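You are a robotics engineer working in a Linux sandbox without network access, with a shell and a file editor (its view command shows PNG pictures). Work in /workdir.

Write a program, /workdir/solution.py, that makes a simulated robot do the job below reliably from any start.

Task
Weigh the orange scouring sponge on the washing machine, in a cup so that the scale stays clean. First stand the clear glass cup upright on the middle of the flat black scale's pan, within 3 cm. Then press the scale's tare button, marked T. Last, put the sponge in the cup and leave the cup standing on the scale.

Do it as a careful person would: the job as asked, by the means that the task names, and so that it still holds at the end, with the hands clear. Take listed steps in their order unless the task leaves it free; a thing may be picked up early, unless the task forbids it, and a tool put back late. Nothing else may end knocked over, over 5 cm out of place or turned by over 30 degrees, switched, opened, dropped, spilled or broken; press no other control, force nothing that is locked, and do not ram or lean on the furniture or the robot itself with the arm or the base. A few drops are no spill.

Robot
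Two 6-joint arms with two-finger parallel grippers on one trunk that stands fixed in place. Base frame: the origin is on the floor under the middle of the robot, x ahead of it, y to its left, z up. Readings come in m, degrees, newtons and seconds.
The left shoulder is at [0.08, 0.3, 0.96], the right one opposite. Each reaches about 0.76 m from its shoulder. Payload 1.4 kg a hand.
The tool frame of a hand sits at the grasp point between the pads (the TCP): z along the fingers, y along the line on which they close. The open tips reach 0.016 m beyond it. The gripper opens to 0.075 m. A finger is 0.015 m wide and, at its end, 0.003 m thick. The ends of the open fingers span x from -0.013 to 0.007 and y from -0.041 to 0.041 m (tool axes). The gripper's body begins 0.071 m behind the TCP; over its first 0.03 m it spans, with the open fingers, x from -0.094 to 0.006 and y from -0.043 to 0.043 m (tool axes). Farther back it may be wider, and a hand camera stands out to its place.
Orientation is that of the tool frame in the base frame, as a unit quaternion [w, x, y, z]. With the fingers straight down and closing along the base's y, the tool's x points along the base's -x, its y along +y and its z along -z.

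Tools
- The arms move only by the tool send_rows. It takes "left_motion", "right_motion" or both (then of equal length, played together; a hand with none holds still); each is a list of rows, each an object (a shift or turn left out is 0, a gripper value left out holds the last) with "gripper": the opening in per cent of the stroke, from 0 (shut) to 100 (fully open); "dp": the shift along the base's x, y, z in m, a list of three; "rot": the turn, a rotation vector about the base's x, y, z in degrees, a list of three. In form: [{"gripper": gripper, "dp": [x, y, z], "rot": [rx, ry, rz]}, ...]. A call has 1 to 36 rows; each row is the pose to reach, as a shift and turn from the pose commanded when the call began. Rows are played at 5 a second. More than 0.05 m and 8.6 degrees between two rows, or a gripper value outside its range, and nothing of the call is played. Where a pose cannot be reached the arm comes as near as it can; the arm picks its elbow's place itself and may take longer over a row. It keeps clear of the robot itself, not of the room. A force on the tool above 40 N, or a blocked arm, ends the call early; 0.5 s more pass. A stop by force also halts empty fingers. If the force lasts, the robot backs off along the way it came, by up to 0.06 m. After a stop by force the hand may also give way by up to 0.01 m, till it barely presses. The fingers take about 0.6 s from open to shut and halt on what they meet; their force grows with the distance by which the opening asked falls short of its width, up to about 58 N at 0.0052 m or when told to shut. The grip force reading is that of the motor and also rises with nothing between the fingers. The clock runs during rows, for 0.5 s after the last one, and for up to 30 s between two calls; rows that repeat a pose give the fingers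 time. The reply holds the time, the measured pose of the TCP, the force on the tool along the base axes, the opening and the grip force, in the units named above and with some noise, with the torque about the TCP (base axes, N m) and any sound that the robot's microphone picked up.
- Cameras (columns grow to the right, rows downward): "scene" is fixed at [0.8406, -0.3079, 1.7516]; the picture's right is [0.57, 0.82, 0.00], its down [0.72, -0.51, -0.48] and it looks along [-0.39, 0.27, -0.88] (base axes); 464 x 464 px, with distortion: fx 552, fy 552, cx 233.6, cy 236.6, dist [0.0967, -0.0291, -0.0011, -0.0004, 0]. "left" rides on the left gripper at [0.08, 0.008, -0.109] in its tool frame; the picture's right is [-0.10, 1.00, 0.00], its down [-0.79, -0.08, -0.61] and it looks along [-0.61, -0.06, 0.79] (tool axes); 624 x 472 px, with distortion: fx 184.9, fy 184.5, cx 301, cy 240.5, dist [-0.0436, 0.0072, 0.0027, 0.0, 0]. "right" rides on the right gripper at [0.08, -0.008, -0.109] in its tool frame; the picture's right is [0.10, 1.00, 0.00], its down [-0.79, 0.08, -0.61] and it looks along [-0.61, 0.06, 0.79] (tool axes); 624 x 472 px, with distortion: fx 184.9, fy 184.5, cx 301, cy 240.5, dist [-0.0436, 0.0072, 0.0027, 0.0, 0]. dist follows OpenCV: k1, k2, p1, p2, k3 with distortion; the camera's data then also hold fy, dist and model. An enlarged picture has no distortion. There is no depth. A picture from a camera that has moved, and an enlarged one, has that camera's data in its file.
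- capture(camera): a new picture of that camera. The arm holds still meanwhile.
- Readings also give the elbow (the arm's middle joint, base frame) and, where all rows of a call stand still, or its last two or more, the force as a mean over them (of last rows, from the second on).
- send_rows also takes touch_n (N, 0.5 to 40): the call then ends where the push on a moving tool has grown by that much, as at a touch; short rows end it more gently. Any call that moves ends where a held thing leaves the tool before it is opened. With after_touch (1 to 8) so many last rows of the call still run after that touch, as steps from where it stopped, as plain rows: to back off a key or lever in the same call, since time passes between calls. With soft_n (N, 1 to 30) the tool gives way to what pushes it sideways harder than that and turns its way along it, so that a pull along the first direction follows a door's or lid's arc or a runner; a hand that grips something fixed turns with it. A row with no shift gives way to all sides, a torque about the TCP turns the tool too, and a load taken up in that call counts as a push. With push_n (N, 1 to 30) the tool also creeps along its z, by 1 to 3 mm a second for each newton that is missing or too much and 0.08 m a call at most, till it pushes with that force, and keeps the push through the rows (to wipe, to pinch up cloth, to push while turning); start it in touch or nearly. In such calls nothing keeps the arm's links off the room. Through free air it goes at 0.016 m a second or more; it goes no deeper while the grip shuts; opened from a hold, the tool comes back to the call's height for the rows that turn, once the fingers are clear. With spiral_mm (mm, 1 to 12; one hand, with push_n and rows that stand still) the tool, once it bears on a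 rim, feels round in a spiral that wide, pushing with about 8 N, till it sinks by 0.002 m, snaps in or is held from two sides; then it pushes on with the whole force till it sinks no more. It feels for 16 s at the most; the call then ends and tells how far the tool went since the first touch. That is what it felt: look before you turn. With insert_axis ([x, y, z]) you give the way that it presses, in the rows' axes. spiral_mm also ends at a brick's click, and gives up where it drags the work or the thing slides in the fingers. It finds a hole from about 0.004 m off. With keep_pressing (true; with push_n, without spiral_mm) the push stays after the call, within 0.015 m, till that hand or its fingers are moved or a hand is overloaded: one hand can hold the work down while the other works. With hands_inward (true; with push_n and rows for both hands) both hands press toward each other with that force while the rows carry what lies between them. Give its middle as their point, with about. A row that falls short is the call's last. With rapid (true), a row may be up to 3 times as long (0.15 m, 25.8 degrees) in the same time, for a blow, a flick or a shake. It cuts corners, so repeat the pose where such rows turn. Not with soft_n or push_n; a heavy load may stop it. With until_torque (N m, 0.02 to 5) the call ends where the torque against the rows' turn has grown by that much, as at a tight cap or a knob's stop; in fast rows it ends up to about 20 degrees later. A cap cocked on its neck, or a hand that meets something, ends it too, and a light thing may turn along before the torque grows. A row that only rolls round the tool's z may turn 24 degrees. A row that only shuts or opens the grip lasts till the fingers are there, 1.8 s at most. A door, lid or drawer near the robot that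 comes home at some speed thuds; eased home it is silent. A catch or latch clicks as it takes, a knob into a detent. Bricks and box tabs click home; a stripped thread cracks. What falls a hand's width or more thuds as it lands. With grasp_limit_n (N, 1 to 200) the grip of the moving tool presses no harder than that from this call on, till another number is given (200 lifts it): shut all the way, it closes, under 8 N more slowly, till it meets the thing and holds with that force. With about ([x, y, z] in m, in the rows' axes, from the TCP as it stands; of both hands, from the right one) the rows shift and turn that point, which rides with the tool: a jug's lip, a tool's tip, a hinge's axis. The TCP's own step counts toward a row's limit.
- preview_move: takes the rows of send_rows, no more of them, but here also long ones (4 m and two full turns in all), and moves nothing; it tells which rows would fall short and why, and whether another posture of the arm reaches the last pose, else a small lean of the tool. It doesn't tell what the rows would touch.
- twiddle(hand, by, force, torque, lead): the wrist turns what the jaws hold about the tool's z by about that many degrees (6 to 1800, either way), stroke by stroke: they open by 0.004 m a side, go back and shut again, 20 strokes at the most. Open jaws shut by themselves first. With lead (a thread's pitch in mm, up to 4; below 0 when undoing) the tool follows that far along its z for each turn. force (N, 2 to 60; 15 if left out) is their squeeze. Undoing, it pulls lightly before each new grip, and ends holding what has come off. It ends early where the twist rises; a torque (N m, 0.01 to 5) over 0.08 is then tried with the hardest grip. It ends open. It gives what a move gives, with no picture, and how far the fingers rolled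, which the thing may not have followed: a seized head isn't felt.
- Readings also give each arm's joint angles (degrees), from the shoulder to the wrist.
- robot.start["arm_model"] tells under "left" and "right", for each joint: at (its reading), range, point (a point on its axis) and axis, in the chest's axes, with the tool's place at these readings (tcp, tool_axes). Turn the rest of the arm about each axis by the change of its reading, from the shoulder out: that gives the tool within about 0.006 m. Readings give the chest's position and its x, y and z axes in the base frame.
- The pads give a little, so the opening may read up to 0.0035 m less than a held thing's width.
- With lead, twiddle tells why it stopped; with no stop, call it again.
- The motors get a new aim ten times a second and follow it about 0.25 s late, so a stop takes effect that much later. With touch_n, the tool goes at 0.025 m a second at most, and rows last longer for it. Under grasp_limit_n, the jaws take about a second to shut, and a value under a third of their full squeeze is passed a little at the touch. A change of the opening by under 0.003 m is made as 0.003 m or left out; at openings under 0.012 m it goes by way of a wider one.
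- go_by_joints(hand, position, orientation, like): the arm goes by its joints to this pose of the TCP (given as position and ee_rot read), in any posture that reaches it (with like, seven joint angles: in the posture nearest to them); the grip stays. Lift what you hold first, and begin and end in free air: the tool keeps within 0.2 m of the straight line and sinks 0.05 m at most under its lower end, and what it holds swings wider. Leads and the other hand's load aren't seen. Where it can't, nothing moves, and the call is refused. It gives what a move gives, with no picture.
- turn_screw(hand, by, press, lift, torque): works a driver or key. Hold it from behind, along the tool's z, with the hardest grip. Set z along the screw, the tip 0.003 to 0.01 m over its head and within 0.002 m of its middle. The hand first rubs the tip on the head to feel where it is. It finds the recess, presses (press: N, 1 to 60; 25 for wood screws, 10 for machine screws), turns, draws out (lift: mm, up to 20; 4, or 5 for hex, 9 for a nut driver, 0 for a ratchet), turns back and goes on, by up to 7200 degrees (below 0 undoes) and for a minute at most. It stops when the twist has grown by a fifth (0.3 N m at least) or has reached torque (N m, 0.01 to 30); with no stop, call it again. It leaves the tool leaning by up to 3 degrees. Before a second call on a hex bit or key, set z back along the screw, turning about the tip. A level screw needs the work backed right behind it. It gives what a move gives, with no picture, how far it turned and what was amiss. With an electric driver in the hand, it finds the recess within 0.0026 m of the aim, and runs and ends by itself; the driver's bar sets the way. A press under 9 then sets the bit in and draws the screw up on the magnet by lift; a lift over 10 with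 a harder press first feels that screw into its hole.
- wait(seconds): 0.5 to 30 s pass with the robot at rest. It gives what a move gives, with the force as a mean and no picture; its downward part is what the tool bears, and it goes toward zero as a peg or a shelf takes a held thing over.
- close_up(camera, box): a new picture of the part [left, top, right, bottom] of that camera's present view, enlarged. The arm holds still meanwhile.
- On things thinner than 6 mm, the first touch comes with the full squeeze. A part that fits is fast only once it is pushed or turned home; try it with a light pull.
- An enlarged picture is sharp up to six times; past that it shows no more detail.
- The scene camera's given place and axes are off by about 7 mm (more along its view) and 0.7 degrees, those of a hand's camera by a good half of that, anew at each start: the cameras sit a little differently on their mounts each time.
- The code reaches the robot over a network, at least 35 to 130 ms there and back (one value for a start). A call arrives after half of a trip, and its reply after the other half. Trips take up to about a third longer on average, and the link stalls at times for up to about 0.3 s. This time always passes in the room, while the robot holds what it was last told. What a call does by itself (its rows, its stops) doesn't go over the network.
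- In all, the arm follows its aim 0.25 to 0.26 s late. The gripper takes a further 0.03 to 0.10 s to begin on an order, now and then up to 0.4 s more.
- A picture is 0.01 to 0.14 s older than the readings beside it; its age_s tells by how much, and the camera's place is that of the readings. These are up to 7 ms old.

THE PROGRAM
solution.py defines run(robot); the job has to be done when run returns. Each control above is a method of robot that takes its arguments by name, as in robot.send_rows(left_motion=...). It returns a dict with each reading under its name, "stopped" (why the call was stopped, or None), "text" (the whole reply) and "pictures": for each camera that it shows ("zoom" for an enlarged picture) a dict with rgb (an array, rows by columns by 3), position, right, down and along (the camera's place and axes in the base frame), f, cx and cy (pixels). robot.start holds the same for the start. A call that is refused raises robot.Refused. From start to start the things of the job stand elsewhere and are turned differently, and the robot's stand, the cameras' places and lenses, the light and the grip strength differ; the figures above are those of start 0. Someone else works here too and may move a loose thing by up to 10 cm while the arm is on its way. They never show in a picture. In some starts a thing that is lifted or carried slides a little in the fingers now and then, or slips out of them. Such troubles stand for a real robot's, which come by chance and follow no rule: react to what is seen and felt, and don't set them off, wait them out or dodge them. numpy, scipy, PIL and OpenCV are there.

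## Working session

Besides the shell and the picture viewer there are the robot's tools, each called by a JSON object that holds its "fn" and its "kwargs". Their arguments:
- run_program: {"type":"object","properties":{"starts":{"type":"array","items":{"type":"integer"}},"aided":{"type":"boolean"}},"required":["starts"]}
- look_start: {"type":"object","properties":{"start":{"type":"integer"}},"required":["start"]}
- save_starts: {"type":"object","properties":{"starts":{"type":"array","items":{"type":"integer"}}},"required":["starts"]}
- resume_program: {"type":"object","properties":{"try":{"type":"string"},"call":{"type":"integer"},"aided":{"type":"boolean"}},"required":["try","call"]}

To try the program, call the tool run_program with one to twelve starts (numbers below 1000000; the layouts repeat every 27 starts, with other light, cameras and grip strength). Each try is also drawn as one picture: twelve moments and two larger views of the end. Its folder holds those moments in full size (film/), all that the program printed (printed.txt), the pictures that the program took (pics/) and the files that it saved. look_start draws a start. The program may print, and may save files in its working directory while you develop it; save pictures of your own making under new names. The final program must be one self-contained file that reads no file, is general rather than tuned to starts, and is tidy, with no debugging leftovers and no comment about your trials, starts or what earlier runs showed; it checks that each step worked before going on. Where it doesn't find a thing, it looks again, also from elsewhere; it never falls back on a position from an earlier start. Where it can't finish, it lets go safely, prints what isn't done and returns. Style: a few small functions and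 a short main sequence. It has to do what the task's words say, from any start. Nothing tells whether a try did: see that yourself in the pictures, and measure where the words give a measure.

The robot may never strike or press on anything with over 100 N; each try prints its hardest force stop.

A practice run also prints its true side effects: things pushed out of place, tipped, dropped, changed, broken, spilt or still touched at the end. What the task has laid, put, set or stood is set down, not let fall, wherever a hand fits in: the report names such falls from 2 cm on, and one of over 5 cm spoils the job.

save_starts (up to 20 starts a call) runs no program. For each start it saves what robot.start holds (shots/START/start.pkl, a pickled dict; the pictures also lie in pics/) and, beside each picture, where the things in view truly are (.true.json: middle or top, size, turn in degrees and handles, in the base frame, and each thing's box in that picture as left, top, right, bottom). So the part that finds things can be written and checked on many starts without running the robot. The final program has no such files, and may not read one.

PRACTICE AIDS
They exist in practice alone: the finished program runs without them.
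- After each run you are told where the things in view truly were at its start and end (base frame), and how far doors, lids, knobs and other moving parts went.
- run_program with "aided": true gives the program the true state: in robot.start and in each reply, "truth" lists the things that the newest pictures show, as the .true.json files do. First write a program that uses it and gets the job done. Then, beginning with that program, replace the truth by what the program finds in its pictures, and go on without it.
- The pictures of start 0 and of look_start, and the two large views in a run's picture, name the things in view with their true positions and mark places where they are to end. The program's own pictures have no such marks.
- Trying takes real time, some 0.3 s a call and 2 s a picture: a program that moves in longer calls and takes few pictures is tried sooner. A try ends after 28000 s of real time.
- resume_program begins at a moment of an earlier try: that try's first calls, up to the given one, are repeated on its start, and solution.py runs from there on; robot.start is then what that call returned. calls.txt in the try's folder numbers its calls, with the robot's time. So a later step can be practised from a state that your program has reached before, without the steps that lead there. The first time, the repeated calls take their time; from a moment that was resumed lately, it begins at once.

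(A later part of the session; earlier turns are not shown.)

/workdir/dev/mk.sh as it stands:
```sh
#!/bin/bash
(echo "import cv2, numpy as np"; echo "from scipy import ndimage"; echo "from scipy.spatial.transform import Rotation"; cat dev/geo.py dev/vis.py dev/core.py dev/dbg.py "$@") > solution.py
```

{"fn": "run_program", "kwargs": {"starts": [71,98,99], "aided": true}}

```text
start 71: the program ran to its end; ended at 302 s after 183 calls; force stops 0; side effects: none; picture: runs/072_start71/film.png
truly, at the start (base frame, m): tumbler middle [0.759, 0.02, 0.896], turned -12.0 degrees; kitchen scale pan top [0.6, -0.147, 0.868], turned -135.0 degrees; kitchen scale tare button middle [0.487, -0.112, 0.869], slid to -0.0 (shut 0.0, open 0.002); scouring sponge middle [0.5, -0.255, 0.884]; tumbler top [0.759, 0.02, 0.862], turned -12.0 degrees; hand soap bottle middle [0.461, -0.359, 0.922], turned -135.0 degrees; soap basket middle [0.5, -0.257, 0.88], turned -123.0 degrees; hand soap pump middle [0.448, -0.372, 1.025], slid to -0.0 (shut 0.0, open 0.013); washing powder box middle [0.527, -0.416, 0.956], turned -135.0 degrees; kitchen scale middle [0.587, -0.134, 0.859], turned -135.0 degrees; washing machine programme dial middle [0.463, -0.031, 0.768], turned to 0.0 degrees (shut 0.0, open 300.0); rag box middle [0.693, -0.46, 0.951], turned -135.0 degrees; detergent drawer middle [0.644, 0.068, 0.767], slid to -0.0 (shut 0.0, open 0.13)
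truly, at the end (base frame, m): tumbler middle [0.602, -0.149, 0.914], turned 16.0 degrees; kitchen scale pan top [0.6, -0.147, 0.868], turned -135.0 degrees; kitchen scale tare button middle [0.487, -0.112, 0.869], slid to -0.0 (shut 0.0, open 0.002); scouring sponge middle [0.602, -0.149, 0.923]; tumbler top [0.602, -0.149, 0.88], turned 16.0 degrees; hand soap pump middle [0.448, -0.372, 1.025], slid to -0.0 (shut 0.0, open 0.013); hand soap bottle middle [0.461, -0.359, 0.922], turned -135.0 degrees; washing machine start button middle [0.288, -0.211, 0.776], slid to -0.0 (shut 0.0, open 0.004); soap basket middle [0.501, -0.258, 0.88], turned -123.0 degrees; washing powder box middle [0.527, -0.416, 0.956], turned -135.0 degrees; kitchen scale middle [0.587, -0.134, 0.859], turned -135.0 degrees; washing machine programme dial middle [0.463, -0.031, 0.768], turned to 0.0 degrees (shut 0.0, open 300.0)
truly, parts that move: kitchen scale tare button slides from 0 (shut) to 2 (open) mm: -0 at the start, -0 to 2 on the way, -0 at the end; hand soap pump slides from 0 (shut) to 13 (open) mm: -0 at the start, -0 to -0 on the way, -0 at the end; washing machine programme dial turns from 0 (shut) to 300 (open) degrees: 0 at the start, 0 to 0 on the way, 0 at the end; detergent drawer slides from 0 (shut) to 130 (open) mm: -0 at the start, -0 to -0 on the way, -0 at the end; washing machine door turns from 0 (shut) to 92 (open) degrees: -0 at the start, -0 to -0 on the way, -0 at the end; washing machine start button slides from 0 (shut) to 4 (open) mm: -0 at the start, -0 to -0 on the way, -0 at the end
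Done: the sponge is in the glass on the tared scale.

start 98: the program ran to its end; ended at 328 s after 198 calls; force stops 0; side effects: none; picture: runs/072_start98/film.png
truly, at the start (base frame, m): tumbler middle [0.759, 0.02, 0.896], turned -12.0 degrees; kitchen scale pan top [0.6, -0.147, 0.868], turned -135.0 degrees; kitchen scale tare button middle [0.487, -0.112, 0.869], slid to -0.0 (shut 0.0, open 0.002); scouring sponge middle [0.5, -0.255, 0.884]; tumbler top [0.759, 0.02, 0.862], turned -12.0 degrees; hand soap bottle middle [0.461, -0.359, 0.922], turned -135.0 degrees; soap basket middle [0.5, -0.257, 0.88], turned -123.0 degrees; hand soap pump middle [0.448, -0.372, 1.025], slid to -0.0 (shut 0.0, open 0.013); washing powder box middle [0.527, -0.416, 0.956], turned -135.0 degrees; kitchen scale middle [0.587, -0.134, 0.859], turned -135.0 degrees; washing machine programme dial middle [0.463, -0.031, 0.768], turned to 0.0 degrees (shut 0.0, open 300.0); rag box middle [0.693, -0.46, 0.951], turned -135.0 degrees; detergent drawer middle [0.644, 0.068, 0.767], slid to -0.0 (shut 0.0, open 0.13)
truly, at the end (base frame, m): tumbler middle [0.601, -0.148, 0.914], turned -3.0 degrees; kitchen scale pan top [0.6, -0.147, 0.868], turned -135.0 degrees; kitchen scale tare button middle [0.487, -0.112, 0.869], slid to -0.0 (shut 0.0, open 0.002); scouring sponge middle [0.602, -0.148, 0.923]; tumbler top [0.601, -0.148, 0.88], turned -3.0 degrees; hand soap pump middle [0.448, -0.372, 1.025], slid to -0.0 (shut 0.0, open 0.013); hand soap bottle middle [0.461, -0.359, 0.922], turned -135.0 degrees; soap basket middle [0.501, -0.258, 0.88], turned -123.0 degrees; washing powder box middle [0.527, -0.416, 0.956], turned -135.0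 degrees; kitchen scale middle [0.587, -0.134, 0.859], turned -135.0 degrees; washing machine programme dial middle [0.463, -0.031, 0.768], turned to 0.0 degrees (shut 0.0, open 300.0)
truly, parts that move: kitchen scale tare button slides from 0 (shut) to 2 (open) mm: -0 at the start, -0 to 2 on the way, -0 at the end; hand soap pump slides from 0 (shut) to 13 (open) mm: -0 at the start, -0 to -0 on the way, -0 at the end; washing machine programme dial turns from 0 (shut) to 300 (open) degrees: 0 at the start, 0 to 0 on the way, 0 at the end; detergent drawer slides from 0 (shut) to 130 (open) mm: -0 at the start, -0 to -0 on the way, -0 at the end; washing machine door turns from 0 (shut) to 92 (open) degrees: -0 at the start, -0 to -0 on the way, -0 at the end
Done: the sponge is in the glass on the tared scale.

start 99: the program ran to its end; ended at 629 s after 370 calls; force stops 0; side effects: none; picture: runs/072_start99/film.png
truly, at the start (base frame, m): tumbler middle [0.793, -0.047, 0.896], turned -177.0 degrees; kitchen scale pan top [0.6, -0.147, 0.868], turned -135.0 degrees; kitchen scale tare button middle [0.487, -0.112, 0.869], slid to -0.0 (shut 0.0, open 0.002); scouring sponge middle [0.5, -0.255, 0.884]; tumbler top [0.793, -0.047, 0.862], turned -177.0 degrees; washing machine start button middle [0.288, -0.211, 0.776], slid to -0.0 (shut 0.0, open 0.004); hand soap bottle middle [0.461, -0.359, 0.922], turned -135.0 degrees; soap basket middle [0.5, -0.257, 0.88], turned -123.0 degrees; hand soap pump middle [0.448, -0.372, 1.025], slid to -0.0 (shut 0.0, open 0.013); washing powder box middle [0.527, -0.416, 0.956], turned -135.0 degrees; kitchen scale middle [0.587, -0.134, 0.859], turned -135.0 degrees; washing machine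 programme dial middle [0.463, -0.031, 0.768], turned to 0.0 degrees (shut 0.0, open 300.0); rag box middle [0.693, -0.46, 0.951], turned -135.0 degrees; detergent drawer middle [0.644, 0.068, 0.767], slid to -0.0 (shut 0.0, open 0.13)
truly, at the end (base frame, m): tumbler middle [0.605, -0.147, 0.914], turned 108.0 degrees; kitchen scale pan top [0.6, -0.147, 0.868], turned -135.0 degrees; kitchen scale tare button middle [0.487, -0.112, 0.869], slid to -0.0 (shut 0.0, open 0.002); scouring sponge middle [0.605, -0.147, 0.92]; tumbler top [0.605, -0.147, 0.88], turned 108.0 degrees; hand soap pump middle [0.448, -0.372, 1.025], slid to -0.0 (shut 0.0, open 0.013); hand soap bottle middle [0.461, -0.359, 0.922], turned -135.0 degrees; washing machine start button middle [0.288, -0.211, 0.776], slid to -0.0 (shut 0.0, open 0.004); soap basket middle [0.506, -0.262, 0.88], turned -123.0 degrees; washing powder box middle [0.527, -0.416, 0.956], turned -135.0 degrees; kitchen scale middle [0.587, -0.134, 0.859], turned -135.0 degrees; washing machine programme dial middle [0.463, -0.031, 0.768], turned to 0.0 degrees (shut 0.0, open 300.0)
truly, parts that move: kitchen scale tare button slides from 0 (shut) to 2 (open) mm: -0 at the start, -0 to 2 on the way, -0 at the end; washing machine start button slides from 0 (shut) to 4 (open) mm: -0 at the start, -0 to -0 on the way, -0 at the end; hand soap pump slides from 0 (shut) to 13 (open) mm: -0 at the start, -0 to -0 on the way, -0 at the end; washing machine programme dial turns from 0 (shut) to 300 (open) degrees: 0 at the start, 0 to 0 on the way, 0 at the end; detergent drawer slides from 0 (shut) to 130 (open) mm: -0 at the start, -0 to -0 on the way, -0 at the end; washing machine door turns from 0 (shut) to 92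 (open) degrees: -0 at the start, -0 to -0 on the way, -0 at the end
Done: the sponge is in the glass on the tared scale.
```

```bash
cd /workdir && cat mk.sh && ls src && python3 dev/sum.py 072 | head -120
```

```text
#!/bin/bash
cd /workdir
if [ "$1" = final ]; then cat src/[a-f]_*.py | grep -v '^ *note(' > solution.py
else cat src/[a-f]_*.py src/note.py "${@:2}" > solution.py; fi
python3 -c "import ast;ast.parse(open('solution.py').read())" && wc -l solution.py
a_head.py
b_geo.py
c_vis.py
d_see.py
e_hand.py
f_task.py
note.py
start71 cups sgrip c.4 stroke c.43 stroke c.41 stroke c.38 stroke c.32 cups c.38 c.41 c.46 c.47 drag drag2 drag rim62w10 carry c.41 [click] press fill0.0/0.0 [left20] sgrip i(0,-1,12) fill0.21/0.13 t(2,-1,12) t(15,-4,36) t(-1,1,27) t(-2,1,-5) fill0.33/0.0
start98 cups [left20] sgrip stroke stroke c.46 stroke c.47 stroke c.26 cups c.41 c.43 drag drag2 drag rim64w9 carry c.43 [click] press fill0.0/0.0 [left20] sgrip i(2,-2,11) fill0.2/0.13 t(3,-1,12) [left20] t(16,-5,31) t(1,0,25) t(0,0,-9) fill0.32/0.0
start99 cups sS0.53/0.97 [left20] [left18] sgrip c.44 stroke c.44 stroke c.45 stroke c.47 stroke sS0.53/1.0 [left13] sgrip [left20] c.43 stroke c.43 stroke c.42 stroke c.42 stroke c.41 c.42 drag [left70] drag2 drag c.16 cups c.46 c.45 drag drag drag drag c.21 cups sS0.54/1.0 [left18] sgrip c.46 stroke c.46 stroke c.46 c.44 c.45 drag drag2 drag rim56w7 carry c.37 [click] press fill0.0/0.0 sS0.55/1.0 [left18] sgrip i(1,0,13) fill0.18/0.14 t(3,-1,12) [left20] [left19] t(20,-5,35) t(5,0,31) t(4,0,0) fill0.33/0.0
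```

```bash
cd /workdir && bash mk.sh final && grep -n "note" solution.py; awk 'length>125' solution.py | wc -l; cp solution.py final_073.py; rm -rf src_073; cp -r src src_073; sed -n 1,420p solution.py
```

```text
1061 solution.py
0
"""Weighs the sponge in the glass: stands the glass on the scale, presses tare, puts the sponge in."""
import cv2
import numpy as np
from scipy import ndimage
from scipy.spatial.transform import Rotation

# Lengths are in metres, angles in degrees. A pose is a pair of a place and a matrix of axes.
UP, UPRIGHT = np.array([0.0, 0.0, 1.0]), np.eye(3)
TOP = 0.85

# The scale, about the middle of its plate, with x away from its display.
SCALE_SIZE, SCALE_HEIGHT = np.array([0.22, 0.17]), 0.018
DISPLAY = np.array([-0.086, 0.0]), np.array([0.024, 0.061])
PAN, TARE = np.array([0.018, 0.0, 0.0]), np.array([-0.086, -0.055, 0.003])

CUP_HEIGHT, CUP_RADIUS, CUP_FOOT, CUP_WALL, CUP_MASS = 0.0925, 0.039, 0.0342, 0.0026, 0.25
FAINT = 0.32  # the least agreement of the glass's lines with a picture, where it is known to stand

# The sponge on its long edge, about the middle of its top, with x toward its green pad.
SPONGE_LENGTH, SPONGE_HEIGHT, SPONGE_TOP = 0.072, 0.063, TOP + 0.066
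FOAM = np.array([-0.0042, 0.0]), np.array([0.029, SPONGE_LENGTH])
PAD = np.array([0.0145, 0.0]), np.array([0.0084, SPONGE_LENGTH])

# The hand, in tool axes; the lag of each joint behind its aim; the give of the three lifting joints per kg m.
OPEN = 0.075
TIP, CAMERA = np.array([0.007, 0.0, 0.015]), np.array([0.088, 0.0, -0.12])
FINGER = np.array([[0.0077, 0.0201, -0.045], [0.0073, 0.0069, -0.013], [0.0069, 0.0024, 0.0147],
                   [0.006, 0.0001, 0.0153], [-0.0054, -0.0004, 0.0129], [-0.0409, 0.0009, -0.03]])
JOINT_LAG, JOINT_GIVE = np.array([0.27, 1.0, 0.8, 0.65, 0.45, 0.35]), np.array([7.0, 7.0, 56.0])


class Unfinished(Exception):
    """A step that could not be done."""


# ---- Geometry

def unit(v):
    v = np.asarray(v, float)
    return v / np.linalg.norm(v, axis=-1, keepdims=True)


def apart(a, b):
    """Level distance between two places."""
    return np.linalg.norm((a - b)[:2])


def turn(axis, degrees):
    return Rotation.from_rotvec(np.radians(degrees) * unit(axis)).as_matrix()


def turn_between(a, b):
    """The rotation vector that takes the axes a to the axes b."""
    return Rotation.from_matrix(b @ a.T).as_rotvec(degrees=True)


def ahead(heading, forward, left=0.0, up=0.0):
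    return turn(UP, heading) @ [forward, left, up]


def placed(pose, points):
    return points @ pose[1].T + pose[0]


def grid(middle, reach, step):
    """Points on a level square round a place, rows along x and columns along y."""
    ticks = step * np.arange(-round(reach / step), round(reach / step) + 1)
    return middle + np.stack(np.meshgrid(ticks, ticks, [0.0], indexing="ij"), -1)[:, :, 0]


def block(middle, reach, height):
    """27 points that fill a block round a place."""
    return middle + (np.array(list(np.ndindex(3, 3, 3))) - 1) * [reach, reach, height]


def outside(xy, middle, size):
    """How far points lie outside a rectangle; below 0 within it."""
    return (abs(xy - middle) - size / 2).max(-1)


def strokes(corners, step):
    """Cuts a polyline into short directed strokes, (n, 2, 3)."""
    corners, out = np.asarray(corners, float), []
    for a, b in zip(corners, corners[1:]):
        line = np.linspace(a, b, max(1, round(np.linalg.norm(b - a) / step)) + 1)
        out.append(np.stack([line[:-1], line[1:]], 1))
    return np.concatenate(out)


def rectangle(middle, size, step, radius=0.0):
    """Strokes counter-clockwise round a level rectangle with rounded corners."""
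    corners = []
    for k, sign in enumerate([(1, 1), (-1, 1), (-1, -1), (1, -1)]):
        for a in np.radians(90 * k + np.linspace(0, 90, 5 if radius else 1)):
            corners.append([*(middle + sign * (size / 2 - radius) + radius * np.array([np.cos(a), np.sin(a)])), 0])
    return strokes(corners + corners[:1], step)


def ring(radius, height, count):
    a = np.linspace(0, 2 * np.pi, count + 1)
    return strokes(np.c_[radius * np.cos(a), radius * np.sin(a), np.full(count + 1, height)], 1.0)


# ---- Pictures

def project(pic, points):
    d = np.asarray(points) - pic["position"]
    depth = np.maximum(d @ pic["along"], 1e-3)
    x, y = d @ pic["right"] / depth, d @ pic["down"] / depth
    k1, k2, p1, p2, k3 = pic.get("dist", np.zeros(5))
    r2 = np.minimum(x * x + y * y, 9.0)
    g = 1 + r2 * (k1 + r2 * (k2 + r2 * k3))
    u = x * g + 2 * p1 * x * y + p2 * (r2 + 2 * x * x)
    v = y * g + p1 * (r2 + 2 * y * y) + 2 * p2 * x * y
    return np.stack([pic["cx"] + pic["f"] * u, pic["cy"] + pic.get("fy", pic["f"]) * v], -1)


def in_view(pic, lines, at=0.0):
    """Those of the strokes about a place that the picture shows."""
    uv = project(pic, at + lines.mean(1))
    return lines[((uv > 4) & (uv < np.array(pic["rgb"].shape[1::-1]) - 4)).all(1)]


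def reframe(pic, R, p):
    """The picture with its camera turned by R and then shifted by p."""
    return {**pic, "position": R @ pic["position"] + p, **{k: R @ pic[k] for k in ("right", "down", "along")}}


def take(robot, camera, view, points=None):
    """A new picture; enlarged to these points, as `view` shows them, if any are given."""
    if points is None:
        return robot.capture(camera=camera)["pictures"][camera]
    size = np.array(view["rgb"].shape[1::-1])
    uv = np.clip(project(view, np.reshape(points, (-1, 3))), 0, size)
    half = size / 2 * np.clip(max(1.15 * np.ptp(uv, axis=0) / size), 1 / 6, 1)
    middle = np.clip((uv.min(0) + uv.max(0)) / 2, half, size - half)
    return robot.close_up(camera=camera, box=[int(v) for v in (*(middle - half), *(middle + half))])["pictures"]["zoom"]


def sample(image, uv, beyond=np.nan):
    return ndimage.map_coordinates(image, [uv[..., 1], uv[..., 0]], order=1, cval=beyond)


def log_colours(rgb, blur=0.8):
    return np.log(cv2.GaussianBlur(rgb.astype(np.float32), (0, 0), blur) + 25)


def step_edge(image):
    """Strength of a step from dark to bright along a stroke's normal."""
    return lambda uv, n: sample(image, uv + n) - sample(image, uv - n)


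def colour_edge(pic):
    """Strength of any change of colour across a stroke."""
    planes = log_colours(pic["rgb"]).transpose(2, 0, 1)
    return lambda uv, n: np.sqrt(sum(step_edge(plane)(uv, n) ** 2 for plane in planes) / 3)


def fit_edges(pic, strength, least, model, spread, reaches, start=0.0):
    """Moves the strokes model(x) onto the picture's edges; x has zero mean and this spread.

    Returns x and the share of the strokes that then lie on an edge."""
    spread = np.asarray(spread, float)
    x = np.zeros(len(spread)) + start
    for reach in reaches:
        lines = model(x)
        ends = project(pic, lines)
        mid, n = project(pic, lines.mean(1)), unit((ends[:, 1] - ends[:, 0])[:, ::-1] * [-1, 1] + 1e-9)
        wide = np.maximum(2.5, reach * pic["f"] / np.linalg.norm(lines.mean(1) - pic["position"], axis=1))
        s = wide[:, None] * np.linspace(-1, 1, 4 * int(min(wide.max(), 60)) + 1)
        g = np.nan_to_num(strength(mid[:, None] + s[..., None] * n[:, None], n[:, None]))
        rows, k = np.arange(len(g)), (g * (1 - 0.4 * (s / wide[:, None]) ** 2)).argmax(1)
        found = g[rows, k] > least
        w = np.maximum(g - 0.6 * g[rows, k, None], 0) * (abs(s - s[rows, k, None]) < 2.1) + 1e-12
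        edge = mid + n * ((w * s).sum(1) / w.sum(1))[:, None]

        def miss(x):
            return np.sum((project(pic, model(x).mean(1)) - edge) * n, 1) / np.maximum(0.5, wide / 5)
        for _ in range(6):
            r = miss(x)
            J = np.stack([miss(x + 1e-3 * e) - r for e in np.diag(spread)], 1) * 1e3
            w = found / (1 + r * r) ** 1.5
            x = x - spread * np.linalg.solve(J.T @ (w[:, None] * J) + np.eye(len(x)), J.T @ (w * r) + x / spread)
    return x, np.mean(found & (abs(miss(x)) < 2))


def match(pic, image, near, reach, size, contrasts):
    """Score and pose of a level pattern that fits within `size`.

    contrasts(xy) lists pairs of its parts; of each pair the first is the brighter in the image."""
    step, best = size / 70, (0.0, (near, np.eye(3)))
    places = grid(near, reach + size / 2, step)
    plan = sample(image, project(pic, places), np.median(image)).astype(np.float32)
    for axes in (turn(UP, heading) for heading in range(0, 360, 4)):
        pairs = contrasts((grid(np.zeros(3), size / 2, step) @ axes)[..., :2])
        score = np.prod([np.maximum(cv2.filter2D(plan, -1, a / a.sum() - b / b.sum()), 0) for a, b in pairs], axis=0)
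        if score.max() > best[0]:
            best = score.max(), (places.reshape(-1, 3)[score.argmax()], axes)
    return best


def refine(pic, strength, least, outline, pose, depth):
    """Fits outline(pose) of a level thing to the edges, letting its distance be off by about `depth`.

    Returns its pose, the shift along the view that its size asks for, and the share that fits."""
    sight = unit(pose[0] - pic["position"])

    def moved(x):
        return pose[0] + [x[0], x[1], 0], turn(UP, x[2]) @ pose[1]
    x, share = fit_edges(pic, strength, least, lambda x: outline(moved(x)) + x[3] * sight,
                         [0.01, 0.01, 4, depth], [0.008, 0.005, 0.003, 0.002])
    return moved(x), x[3] * sight, share


def line_field(pic, blur):
    """At each pixel the doubled direction across the thin line there, of length 0 (none) to 1 (a clear one)."""
    slope, steps = (cv2.Sobel(image, -1, 1, 0) + 1j * cv2.Sobel(image, -1, 0, 1)
                    for image in (log_colours(pic["rgb"], blur), log_colours(cv2.medianBlur(pic["rgb"], 7), blur)))
    field, energy, steps = (ndimage.gaussian_filter(a.sum(2), blur) for a in (slope ** 2, abs(slope) ** 2, abs(steps) ** 2))
    return field / (energy + steps + 2 * np.percentile(energy, 25) + 1e-5)


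def best_place(pic, field, lines, places):
    """The mean agreement with the picture's lines, and the place, at which these strokes agree best."""
    places = places.reshape(-1, 3)
    ends = project(pic, places[:, None, None] + lines)
    way = (ends[..., 1, :] - ends[..., 0, :]) @ [1, 1j] + 1e-9
    score = -(sample(field, ends.mean(-2), 0) * np.conj(way / abs(way)) ** 2).real.mean(1)
    return score.max(), places[score.argmax()]


# ---- The things in the pictures. A camera is a Hand or the Scene.

class Scene:
    def __init__(self, robot):
        self.robot, self.view = robot, take(robot, "scene", None)

    def look(self, points=None):
        return take(self.robot, "scene", self.view, points)


def scale_strokes(scale, eye):
    """The scale's plate and display as seen from eye, dark on the same side of every stroke."""
    plate = placed(scale, rectangle(0, SCALE_SIZE, 0.006, 0.02))
    outward = np.cross(plate[:, 1] - plate[:, 0], UP)
    plate[..., 2] -= np.where(np.sum(outward * (eye - plate[:, 0]), 1) > 0, 0.004, 0.0005)[:, None]
    return np.concatenate([plate, placed(scale, rectangle(*DISPLAY, 0.004))[:, ::-1]])


def spot_scale(camera, near, reach):
    """Pose of the dark plate with its bright display, or None."""
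    def contrasts(xy):
        plate, display = outside(xy, 0, SCALE_SIZE), outside(xy, *DISPLAY)
        return (abs(plate - 0.01) < 0.006, plate < -0.004), (display < 0, abs(display - 0.007) < 0.004)
    pic = camera.look()
    image = log_colours(pic["rgb"]).mean(2)
    score, pose = match(pic, image, np.r_[near[:2], TOP + SCALE_HEIGHT], reach, 0.3, contrasts)
    pose, _, share = refine(pic, step_edge(image), 0.12, lambda pose: scale_strokes(pose, pic["position"]), pose, 0.02)
    return pose if score > 0.1 and share > 0.45 else None


def off_scale(scale, place):
    """How far a place lies beside the scale; below 0 over it."""
    return outside(((place - scale[0]) @ scale[1])[:2], 0, SCALE_SIZE)


def ground(scale, place):
    """The point on the scale's plate, or else on the machine's top, under a place."""
    return np.r_[place[:2], TOP + SCALE_HEIGHT * (off_scale(scale, place) < 0)]


def cup_strokes(foot, eye, axes=UPRIGHT):
    """The lines of the glass about its foot, as seen from eye: rim, both faces of the wall, floor and foot."""
    eye = (eye - foot) @ axes
    x = unit(eye * [1, 1, 0])
    cos = np.clip((CUP_FOOT + (CUP_RADIUS - CUP_FOOT) * eye[2] / CUP_HEIGHT) / (eye @ x), 0, 1)
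    flanks = [cos * x + sign * np.sqrt(1 - cos ** 2) * np.cross(UP, x) for sign in (-1, 1)]
    sides = [strokes([(CUP_FOOT - inward) * out, (CUP_RADIUS - inward) * out + CUP_HEIGHT * UP], 0.006)
             for out in flanks for inward in (0, CUP_WALL)]
    base = ring(CUP_FOOT, 0, 48)
    lines = [ring(CUP_RADIUS, CUP_HEIGHT, 48), *sides, ring(0.032, 0.01, 20), base[base.mean(1) @ x > 0]]
    return np.concatenate(lines) @ axes.T


def check_cup(camera, foot, least=0.45, slack=0.012, axes=UPRIGHT):
    """The glass's foot if an enlarged picture shows it within about `slack` of this place, or None."""
    pic = camera.look(placed((foot, axes), block(CUP_HEIGHT / 2 * UP, 0.04 + slack, 0.046 + slack)))
    sight = unit(foot + CUP_HEIGHT / 2 * axes[:, 2] - pic["position"])
    side = unit(np.cross(UP, sight))
    across, fits = np.array([side, np.cross(sight, side), sight]), [(0.0, foot)]
    fields = [(line_field(pic, 2.0), slack, 0.002), (line_field(pic, 0.8), 0.002, 0.0005)]
    for place in foot + sight * np.arange(-slack, slack + 0.001, 0.003)[:, None]:
        lines = in_view(pic, cup_strokes(place, pic["position"], axes), place)
        if len(lines) > 50:
            for field, reach, step in fields:
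                score, place = best_place(pic, field, lines, place + grid(0, reach, step) @ across)
            fits.append((score, place))
    score, place = max(fits, key=lambda fit: fit[0])
    return place if score > least else None


def lines_round(camera, foot, reach):
    """A picture that would show a glass within reach of a place, and its thin lines."""
    pic = camera.look(block(foot + CUP_HEIGHT / 2 * UP, reach + 0.04, 0.05))
    return pic, line_field(pic, max(0.8, 0.00135 * pic["f"] / np.linalg.norm(foot - pic["position"])))


def spot_cup(camera, scale, near, reach):
    """The foot of the upright glass within reach of a place, or None."""
    pic, field = lines_round(camera, ground(scale, near), reach)
    guesses = [best_place(pic, field, cup_strokes(tile, pic["position"])[::2], grid(tile, 0.024, 0.003))
               for tile in (ground(scale, tile) for tile in grid(near, reach, 0.048).reshape(-1, 3))]
    checked = (check_cup(camera, ground(scale, guess)) for _, guess in sorted(guesses, key=lambda g: -g[0])[:6])
    return next((foot for foot in checked if foot is not None), None)


def leaning_poses(scale):
    """The ways in which the glass can rest with one side of its foot on the scale's edge."""
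    for a, b in placed(scale, rectangle(0, SCALE_SIZE, 0.01, 0.02)):
        out = np.cross(unit(b - a), UP)
        for tilt in range(16, 36, 2):
            axes = turn(np.cross(UP, out), tilt)
            yield a + SCALE_HEIGHT * (out / np.tan(np.radians(tilt)) - UP) - CUP_FOOT * axes @ out, axes


def spot_leaning_cup(camera, scale, near, reach):
    """Pose of the glass if it leans off the scale's edge within reach of a place, or None."""
    pic, field = lines_round(camera, ground(scale, near), reach)
    guesses = [(*best_place(pic, field, cup_strokes(foot, pic["position"], axes), grid(foot, 0.006, 0.002)), axes)
               for foot, axes in leaning_poses(scale) if apart(foot, near) < reach]
    for _, guess, axes in sorted(guesses, key=lambda g: -g[0])[:3]:
        foot = check_cup(camera, guess, 0.45, 0.006, axes)
        if foot is not None:
            return foot, axes


def sponge_colours(pic):
    """1 where the picture has the sponge's orange, -1 where it has its dark green."""
    rgb = cv2.GaussianBlur(pic["rgb"].astype(np.float32), (0, 0), 1.0)
    hue, saturation, value = cv2.cvtColor(rgb, cv2.COLOR_RGB2HSV).transpose(2, 0, 1)
    orange = (abs(hue - 32) < 9.5) & (saturation > 0.55) & (value > 35)
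    green = (rgb[..., 1] > 1.1 * np.sqrt(rgb[..., 0] * rgb[..., 2])) & (hue > 55) & (value < 100)
    return orange.astype(np.float32) - green


def spot_sponge(camera, near, reach):
    """Pose of the sponge standing on its long edge within reach of a place, or None."""
    def contrasts(xy):
        foam, pad = outside(xy, *FOAM), outside(xy, *PAD)
        return (foam < 0, abs(foam - 0.003) < 0.003), (foam < 0, pad < 0)
    near = np.r_[near[:2], SPONGE_TOP]
    pic = camera.look(block(near, reach + 0.04, 0.01))
    colours, red = sponge_colours(pic), cv2.GaussianBlur(pic["rgb"][..., 0].astype(np.float32), (0, 0), 1.0)
    red = np.minimum(red / np.percentile(np.r_[red[colours > 0], 255], 85), 1.2)
    score, pose = match(pic, np.where(colours > 0, red ** 2, colours), near, reach, 0.1, contrasts)
    outline = rectangle(*FOAM, 0.002)[:, ::-1]
    pose, nearer, share = refine(pic, step_edge(red), 0.02, lambda pose: placed(pose, outline), pose, 0.003)
    return (pose[0] + nearer, pose[1]) if score > 0.45 and share > 0.6 else None


def covered(pic, points):
    """Mask of the smallest convex patch of the picture that holds these points."""
    hull = cv2.convexHull(np.clip(project(pic, np.reshape(points, (-1, 3))), -5000, 5000).astype(np.int32))
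    return cv2.fillConvexPoly(np.zeros(pic["rgb"].shape[:2], np.uint8), hull, 1) > 0


def sponge_at_cup(camera, foot):
    """How much of the glass the sponge fills in the picture, and how much sticks out, as shares of the glass."""
    pic = camera.look(block(foot + CUP_HEIGHT * 0.7 * UP, 0.065, 0.075))
    glass = covered(pic, foot + np.r_[ring(CUP_FOOT, 0, 24), ring(CUP_RADIUS + 0.002, CUP_HEIGHT + 0.002, 24)])
    patches, _ = ndimage.label(ndimage.binary_opening(sponge_colours(pic) > 0, iterations=3))
    sponge = np.isin(patches, patches[glass & (patches > 0)])
    return np.sum(sponge & glass) / max(1, glass.sum()), np.sum(sponge & ~glass) / max(1, glass.sum())


# ---- The arm

class Chain:
    """Closed-form kinematics of one arm, built from its arm model."""

    def __init__(self, model, chest):
        point, axis = np.array(model["point"]) + chest, np.array(model["axis"])
        tcp, axes = np.array(model["tcp"]) + chest, np.array(model["tool_axes"]).T
        along = np.linalg.lstsq(np.c_[axis[5], -axis[6]], point[6] - point[5], rcond=None)[0][0]
        wrist = point[5] + along * axis[5]
        self.base = np.r_[point[0][:2], point[1][2]]
        self.ahead, *self.links = np.linalg.norm(np.diff([self.base, *point[[1, 3, 4]], wrist], axis=0), axis=1)
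        self.wrist = axes.T @ (wrist - tcp)
        joints = [0, 1, 3, 4, 5, 6]
        self.low, self.high = np.array(model["range"])[joints].T + self.angles(tcp, axes) - np.array(model["at"])[joints]
        self.low[2] = 0.0

    def angles(self, p, R):
        """Joint angles for a pose, or for the nearest one that leaves the elbow a little bent."""
        upper, fore, link = self.links
        w = p + R @ self.wrist - self.base
        heading = np.arctan2(w[1], w[0])
        slope, swing, roll = Rotation.from_matrix(turn(UP, -np.degrees(heading)) @ R).as_euler("YXZ")
        slope %= 2 * np.pi
        out, up = np.hypot(*w[:2]) - self.ahead - link * np.sin(slope), w[2] - link * np.cos(slope)
        elbow = np.arccos(np.clip((out ** 2 + up ** 2 - upper ** 2 - fore ** 2) / (2 * upper * fore), -1, 0.995))
        lift = np.arctan2(out, up) - np.arctan2(fore * np.sin(elbow), upper + fore * np.cos(elbow))
        return np.degrees([heading, lift, elbow, slope - lift - elbow, -swing, roll])

    def pose(self, q):
        slopes = np.radians(np.cumsum(q[1:4]))
        R = turn(UP, q[0]) @ Rotation.from_euler("YXZ", [sum(q[1:4]), -q[4], q[5]], degrees=True).as_matrix()
        w = ahead(q[0], self.ahead + self.links @ np.sin(slopes), 0, self.links @ np.cos(slopes))
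        return self.base + w - R @ self.wrist, R

    def sag(self, q):
        """How far the joints give under a kilogram in the hand."""
        joints = self.ahead + np.cumsum([0, *(self.links[:2] * np.sin(np.radians(np.cumsum(q[1:3]))))])
        return np.r_[0, JOINT_GIVE * (apart(self.pose(q)[0], self.base) - joints), 0, 0]


class Hand:
    """One arm. Its pose p, R is the reading, corrected by what its camera has seen."""

    def __init__(self, robot, side):
```

```bash
cd /workdir && sed -n 420,760p solution.py
```

```text
    def __init__(self, robot, side):
        self.robot, self.side = robot, side
        self.chain = Chain(robot.start["arm_model"][side], np.array(robot.start["chest position"]))
        self.shift, self.offsets, self.mount = np.zeros(3), np.zeros(6), np.zeros(3)
        self.read(robot.start)
        self.aim, self.load, self.taken_at, self.missed_at = (self.read_p, self.read_R), 0.0, None, []
        self.lens = reframe(robot.start["pictures"][side], self.read_R.T, -self.read_R.T @ self.read_p)

    @property
    def p(self):
        return self.chain.pose(self.chain.angles(self.read_p, self.read_R) + self.offsets)[0] + self.shift

    @property
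    def R(self):
        return self.chain.pose(self.chain.angles(self.read_p, self.read_R) + self.offsets)[1]

    def correct(self, p, R):
        """Takes this to be the true pose: a tilt is put down to the wrist, a large turn to the first joint."""
        yaw = turn_between(self.R, R)[2]
        self.offsets[0] += yaw * (abs(yaw) > 6)
        change = self.angles(self.p + (self.R - R) @ self.chain.wrist, R) - self.angles(self.p, self.R)
        self.offsets[3:] += change[1:4].sum(), change[4], change[5]
        self.shift += p - self.p

    def read(self, reply):
        self.read_p = np.array(reply[f"{self.side}_position"])
        self.read_R = Rotation.from_quat(np.roll(reply[f"{self.side}_ee_rot"], -1)).as_matrix()
        self.width, self.grip = reply[f"{self.side}_gripper_width"], reply[f"{self.side}_grasp_force"]
        self.heard = str(reply.get("heard"))

    def angles(self, p, R):
        return self.chain.angles(p - self.shift, R) - self.offsets

    def reaches(self, poses, room=5):
        """Whether every joint keeps that many degrees from its limits at these poses."""
        q = np.array([self.angles(*pose) for pose in poses])
        return min(np.min(q - self.chain.low), np.min(self.chain.high - q), 0.4 * q[:, 2].min()) > room

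    def bearing(self, p):
        return np.degrees(np.arctan2(*(p - self.shift - self.chain.base)[1::-1]))

    def stretch(self, p):
        return apart(p - self.shift, self.chain.base)

    def send(self, rows, aim, **options):
        """Plays rows that end at this aim. True if they only stopped since something soft gave way between the fingers."""
        reply = self.robot.send_rows(**{f"{self.side}_motion": rows}, **options)
        self.read(reply)
        self.stopped = reply["stopped"]
        self.aim = (self.read_p, self.read_R) if self.stopped else aim
        return "left the tool" in str(self.stopped) and self.width > 0.002

    def jaws(self, width, rows=3, **options):
        for _ in range(3):
            if not self.send([dict(gripper=100 * width / OPEN)] * rows, self.aim, **options):
                break

    def aims_to(self, p, R, step):
        """Poses to command for a straight move. Each joint is led by its friction's lag, and let go at the end."""
        way, rot = p - self.p, turn_between(self.R, R)
        n = int(np.clip(np.ceil(max(np.linalg.norm(way) / step, np.linalg.norm(rot) / 4)), 1, 28))
        path = np.array([self.angles(p - t * way, Rotation.from_rotvec(-t * rot, True).as_matrix() @ R)
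                         for t in np.linspace(1, 0, n + 1)])
        lead = JOINT_LAG * np.tanh(np.diff(path, axis=0) * min(n, 4) / 0.25)
        last, aims = self.chain.angles(*self.aim), []
        for q in [path[0] + 0.8 * lead[0], *(path[1:] + lead), path[-1] + lead[-1], path[-1]]:
            q = np.clip(q - self.load * self.chain.sag(q), self.chain.low + 2, self.chain.high - 2)
            (p0, R0), (p1, R1) = self.chain.pose(last), self.chain.pose(q)
            pieces = 1 + int(max(np.linalg.norm(p1 - p0) / 0.032, np.linalg.norm(turn_between(R0, R1)) / 6))
            aims += [self.chain.pose(between) for between in np.linspace(last, q, pieces + 1)[1:]]
            last = q
        return aims

    def move(self, p, R, step=0.025):
        for _ in range(3):
            (p0, R0), aims = self.aim, self.aims_to(p, R, step)
            rows = [dict(dp=(aim[0] - p0).tolist(), rot=turn_between(R0, aim[1]).tolist()) for aim in aims[:36]]
            if not self.send(rows, aims[len(rows) - 1]) and (self.stopped or len(rows) == len(aims)):
                break

    def settle(self, p, R, step=0.025, within=0.002):
        """Moves through free air until the hand is there, learning from its sag what load it bears."""
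        p = self.chain.pose(self.chain.angles(p - self.shift, R))[0] + self.shift
        for _ in range(4):
            self.move(p, R, step)
            if self.stopped or np.linalg.norm(p - self.p) < within:
                break
            self.load = np.clip(self.load + 4.5 * (p - self.p)[2], -0.05, 0.5)

    def view(self):
        return reframe(self.lens, self.R, self.p + self.R @ self.mount)

    def look(self, points=None):
        """A new picture with the camera's corrected place."""
        pic = take(self.robot, self.side, self.view(), points)
        now, on_tool = (np.c_[view["right"], view["down"], view["along"]] for view in (pic, self.lens))
        self.read_R = Rotation.from_matrix(now @ np.linalg.inv(on_tool)).as_matrix()
        self.read_p = pic["position"] - self.read_R @ self.lens["position"]
        return {**pic, **{k: self.view()[k] for k in ("position", "right", "down", "along")}}

    def finger_strokes(self):
        one = strokes(FINGER, 0.003) + [0, self.width / 2, 0]
        return placed((self.p, self.R), np.concatenate([one, one[:, ::-1] * [1, -1, 1]]))

    def measure_mount(self):
        """Finds how the camera sits on the hand from where it sees the fingers. True if it did."""
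        pic = self.look(self.finger_strokes())
        lines = self.finger_strokes()
        reaches = [0.01, 0.006, 0.003, 0.002, 0.002]
        x, share = fit_edges(pic, colour_edge(pic), 0.06, lambda x: lines + x, [0.004] * 3, reaches)
        if share > 0.7:
            self.mount = self.mount - self.R.T @ x
        return share > 0.7

    def locate(self, scale, far=0.105):
        """Corrects the hand's pose by the scale's outline, looking that far for it. True if it was found."""
        pic, p = self.look(), self.p
        lines, edge = in_view(pic, scale_strokes(scale, pic["position"])) - p, step_edge(log_colours(pic["rgb"]).mean(2))
        if len(lines) < 50:
            return False

        def model(x):
            return placed((p + x[:3], Rotation.from_rotvec(x[3:]).as_matrix()), lines)
        reaches = [0.025, 0.02, 0.012, 0.008, 0.004, 0.002, 0.001]
        for off in (0.0, far):
            spread = [0.01 + off / 4] * 3 + [0.01 if self.offsets.any() and not off else 0.03] * 3
            fits = [fit_edges(pic, edge, 0.12, model, spread, reaches, np.r_[start, 0, 0, 0])
                    for start in grid(np.zeros(3), off, 0.035).reshape(-1, 3)]
            x, share = max(fits, key=lambda fit: fit[1])
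            if share > 0.65:
                break
        if share > 0.5:
            back = Rotation.from_rotvec(-x[3:]).as_matrix()
            self.correct(p - back @ x[:3], back @ self.R)
        return share > 0.5


# ---- Poses

def tool_axes(heading, pitch):
    """Fingers down, then tipped up toward `heading` by `pitch`."""
    return turn(UP, heading) @ turn([0, 1, 0], 180 - pitch)


def first_reached(hand, poses, choices, room=5):
    """The first choice for which the arm reaches all of poses(choice), or None."""
    return next((choice for choice in choices if hand.reaches(poses(choice), room)), None)


def pinch_pose(edge, heading, pitch, depth):
    """Fingers reaching `depth` below a point on a thing's top edge, with what they cover centred on it."""
    R, slope = tool_axes(heading, pitch), np.radians(pitch)
    return edge + ahead(heading, (depth * np.tan(slope) - 0.014 * np.cos(slope)) / 2, 0, -depth) - R @ TIP, R


def raised(hand, pose, height):
    """The pose higher up and a little nearer to the shoulder."""
    return pose[0] + ahead(hand.bearing(pose[0]), -0.25 * height, 0, height), pose[1]


def lowest(R):
    """The least height of the TCP at which the hand's camera clears the scale."""
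    return TOP + SCALE_HEIGHT + 0.018 - (R @ CAMERA)[2]


def hover(hand, place, back=0.03):
    """Brings the hand well above the things, to where its camera looks down at a place."""
    heading = hand.bearing(place)

    def pose(choice):
        return np.r_[place[:2], TOP + 0.18] - ahead(heading, back + choice[0]), tool_axes(heading, choice[1])
    choices = [(more, pitch) for more in np.arange(0, 0.5, 0.01) for pitch in range(20, 46, 2)]
    hand.move(*pose(first_reached(hand, lambda choice: [pose(choice)], choices, 7) or choices[0]))


def park(hand):
    hand.move(hand.chain.base + [0.2, 0, 0.05], tool_axes(0, 15))


def free_hands(robot):
    """The arms that may be moved. One that stands tightly folded may lack the room to unfold, and is left alone."""
    hands = [Hand(robot, side) for side in ("left", "right")]
    return [hand for hand in hands if hand.angles(hand.p, hand.R)[2] < 135]


# ---- Finding the things

def survey(robot, hands):
    """Finds the scale and brings the nearer hand's camera into line with it."""
    for back, side in ((0.12, 0.0), (0.16, 0.05), (0.09, -0.04)):
        scale = spot_scale(Scene(robot), np.array([0.6, 0.0]), 0.55)
        for hand in hands:
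            scale = scale or spot_scale(hand, hand.p + [0.3, 0, 0], 0.35)
        if scale is None:
            for hand in hands:
                hand.move(hand.chain.base + [0.2, side, 0.03 + back], tool_axes(0, 30))
            continue
        hand = min(hands, key=lambda hand: apart(hand.chain.base, scale[0]))
        hover(hand, scale[0] + [0, side, 0], back)
        if hand.measure_mount() and hand.locate(scale):
            return hand, scale
        park(hand)
    raise Unfinished("the scale was not found")


def guesses(hand, scale, spot, near):
    """Places to look for a thing: where it was, where the scene camera has it, where the hand sees it from afar."""
    yield near
    for side in (0.0, 0.1, -0.05):
        park(hand)
        yield spot(Scene(hand.robot), scale[0], 0.33)
        hover(hand, scale[0] + [0, side, 0], 0.12)
        hand.locate(scale)
        yield spot(hand, scale[0], 0.28)


def seek_cup(hand, scale, near):
    """The pose of the glass, which stands upright unless it leans on the scale's edge."""
    def spot(camera, place, reach):
        return spot_cup(camera, scale, place, reach)
    for guess in guesses(hand, scale, spot, near):
        if guess is not None:
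            hover(hand, guess + 0.25 * (scale[0] - guess))
            hand.locate(scale)
            cup = check_cup(hand, ground(scale, guess))
            cup = spot(hand, guess, 0.1) if cup is None else cup
            pose = spot_leaning_cup(hand, scale, guess, 0.12) if cup is None else (cup, UPRIGHT)
            if pose:
                return pose
    raise Unfinished("the glass is not to be seen standing")


def seek_sponge(hand, scale, near):
    def spot(camera, place, reach):
        return (spot_sponge(camera, place, reach) or [None])[0]
    for guess in guesses(hand, scale, spot, near):
        if guess is not None:
            hover(hand, guess, 0.06)
            sponge = spot_sponge(hand, guess, 0.03) or spot_sponge(hand, guess, 0.12)
            if sponge:
                return sponge
    raise Unfinished("the sponge is not to be seen where it can be taken")


# ---- The glass

def rim_pose(hand, foot, pitch):
    heading = hand.bearing(foot)
    return pinch_pose(foot + ahead(heading, 0, -CUP_RADIUS, CUP_HEIGHT), heading, pitch, 0.021)


def steer_by_cup(hand, cup, least=0.37, slack=0.024, axes=UPRIGHT):
    """From close by, corrects the hand's place by the glass. False if that is no longer there.

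    Where it was missed before and has been found again, fainter lines will do."""
    if any(apart(cup, place) < 0.015 for place in hand.missed_at):
        least = FAINT
    seen = check_cup(hand, cup, least - 0.05, slack, axes)
    seen = None if seen is None else check_cup(hand, seen, least, 0.006, axes)
    if seen is None or apart(seen, cup) > 0.036:
        hand.missed_at = [cup]
        return False
    hand.shift += cup - seen
    return True


def flank_pose(hand, cup, back, up=0.0):
    """The open fingers that far short of the glass's middle, as low as the camera allows over the scale.

    The elbow stays all but straight and the hand closes in by tipping up, so that the arm keeps its posture."""
    heading = hand.bearing(cup)

    def pose(pitch):
        height = TOP + np.interp(pitch, [60, 76.5], [0.07, CUP_HEIGHT - 0.003])
        return np.r_[cup[:2], height] + ahead(heading, -back, 0, up), tool_axes(heading, pitch)
    most = np.interp(back, [0.012, 0.022, 0.055], [77, 76.3, 63])
    return pose(first_reached(hand, lambda pitch: [pose(pitch)], np.arange(60, most, 0.1), 4) or most)


def feel_flanks(hand):
    """Shuts the open fingers a little. True if they meet the glass at once."""
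    hand.jaws(0.071, 5, grasp_limit_n=3)
    return hand.grip > 2 and hand.width > 0.0723


def pinch_flanks(hand, cup):
    """Closes in till both fingertips meet the glass, which is a little wider than they open. True if they hold it."""
    hand.jaws(OPEN)
    for back, up, least, slack in ((0.07, 0.065, 0.47, 0.024), (0.055, 0.02, 0.4, 0.015),
                                   (0.042, 0, 0.37, 0.012), (0.033, 0, 0.37, 0.009)):
        hand.settle(*flank_pose(hand, cup, back, up), step=0.012, within=0.003)
        if not steer_by_cup(hand, cup, least, slack):
            return False
    if hand.stretch(cup) > 0.783:
        return False
    hand.settle(*flank_pose(hand, cup, 0.031), step=0.004)
    first = np.interp(hand.stretch(cup), [0.735, 0.77], [0.015, 0.021])
    for back in first - np.array([0, 0.009, 0.018]):
        hand.move(*flank_pose(hand, cup, max(back, hand.stretch(cup) - 0.762)), step=0.002)
        if feel_flanks(hand):
            return True
        hand.jaws(OPEN)
    return False


def open_wide(hand):
    """Opens the fingers fully. The gripper may leave out so small a step; it then goes by way of a firmer grip."""
    hand.jaws(OPEN)
    for force in (25, 40):
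        if hand.grip > 2:
            hand.jaws(0.066, grasp_limit_n=force)
            hand.jaws(OPEN)


def steeper(hand, degrees):
    """The hand's axes with the fingers tipped down, which lifts its camera off the scale."""
    return turn(ahead(hand.bearing(hand.p), 0, 1), degrees) @ hand.R


def leave_flanks(hand):
    """Backs out downward, since the tapered glass would hang in fingers that rose."""
    heading = hand.bearing(hand.p)
    for _ in range(3):
        open_wide(hand)
        hand.move(hand.p + ahead(heading, -0.016, 0, -0.011), steeper(hand, 7), step=0.005)
        if not feel_flanks(hand):
            break
    open_wide(hand)
    hand.move(hand.p + ahead(heading, -0.015), hand.R)
    hand.move(hand.p + ahead(heading, -0.015, 0, 0.05), hand.R)


def room_at(scale, place):
    """How far the glass could slide from a place before it met the scale or the machine's edge in front of the scale."""
    return min(off_scale(scale, place) - CUP_FOOT, ((place - scale[0]) @ scale[1])[0] + SCALE_SIZE[0] / 2 + 0.015)


def draw_nearer(hand, scale, cup):
    """Draws a glass that is too far for a grip on its rim toward the robot."""
    if pinch_flanks(hand, cup):
        heading = hand.bearing(cup)
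```

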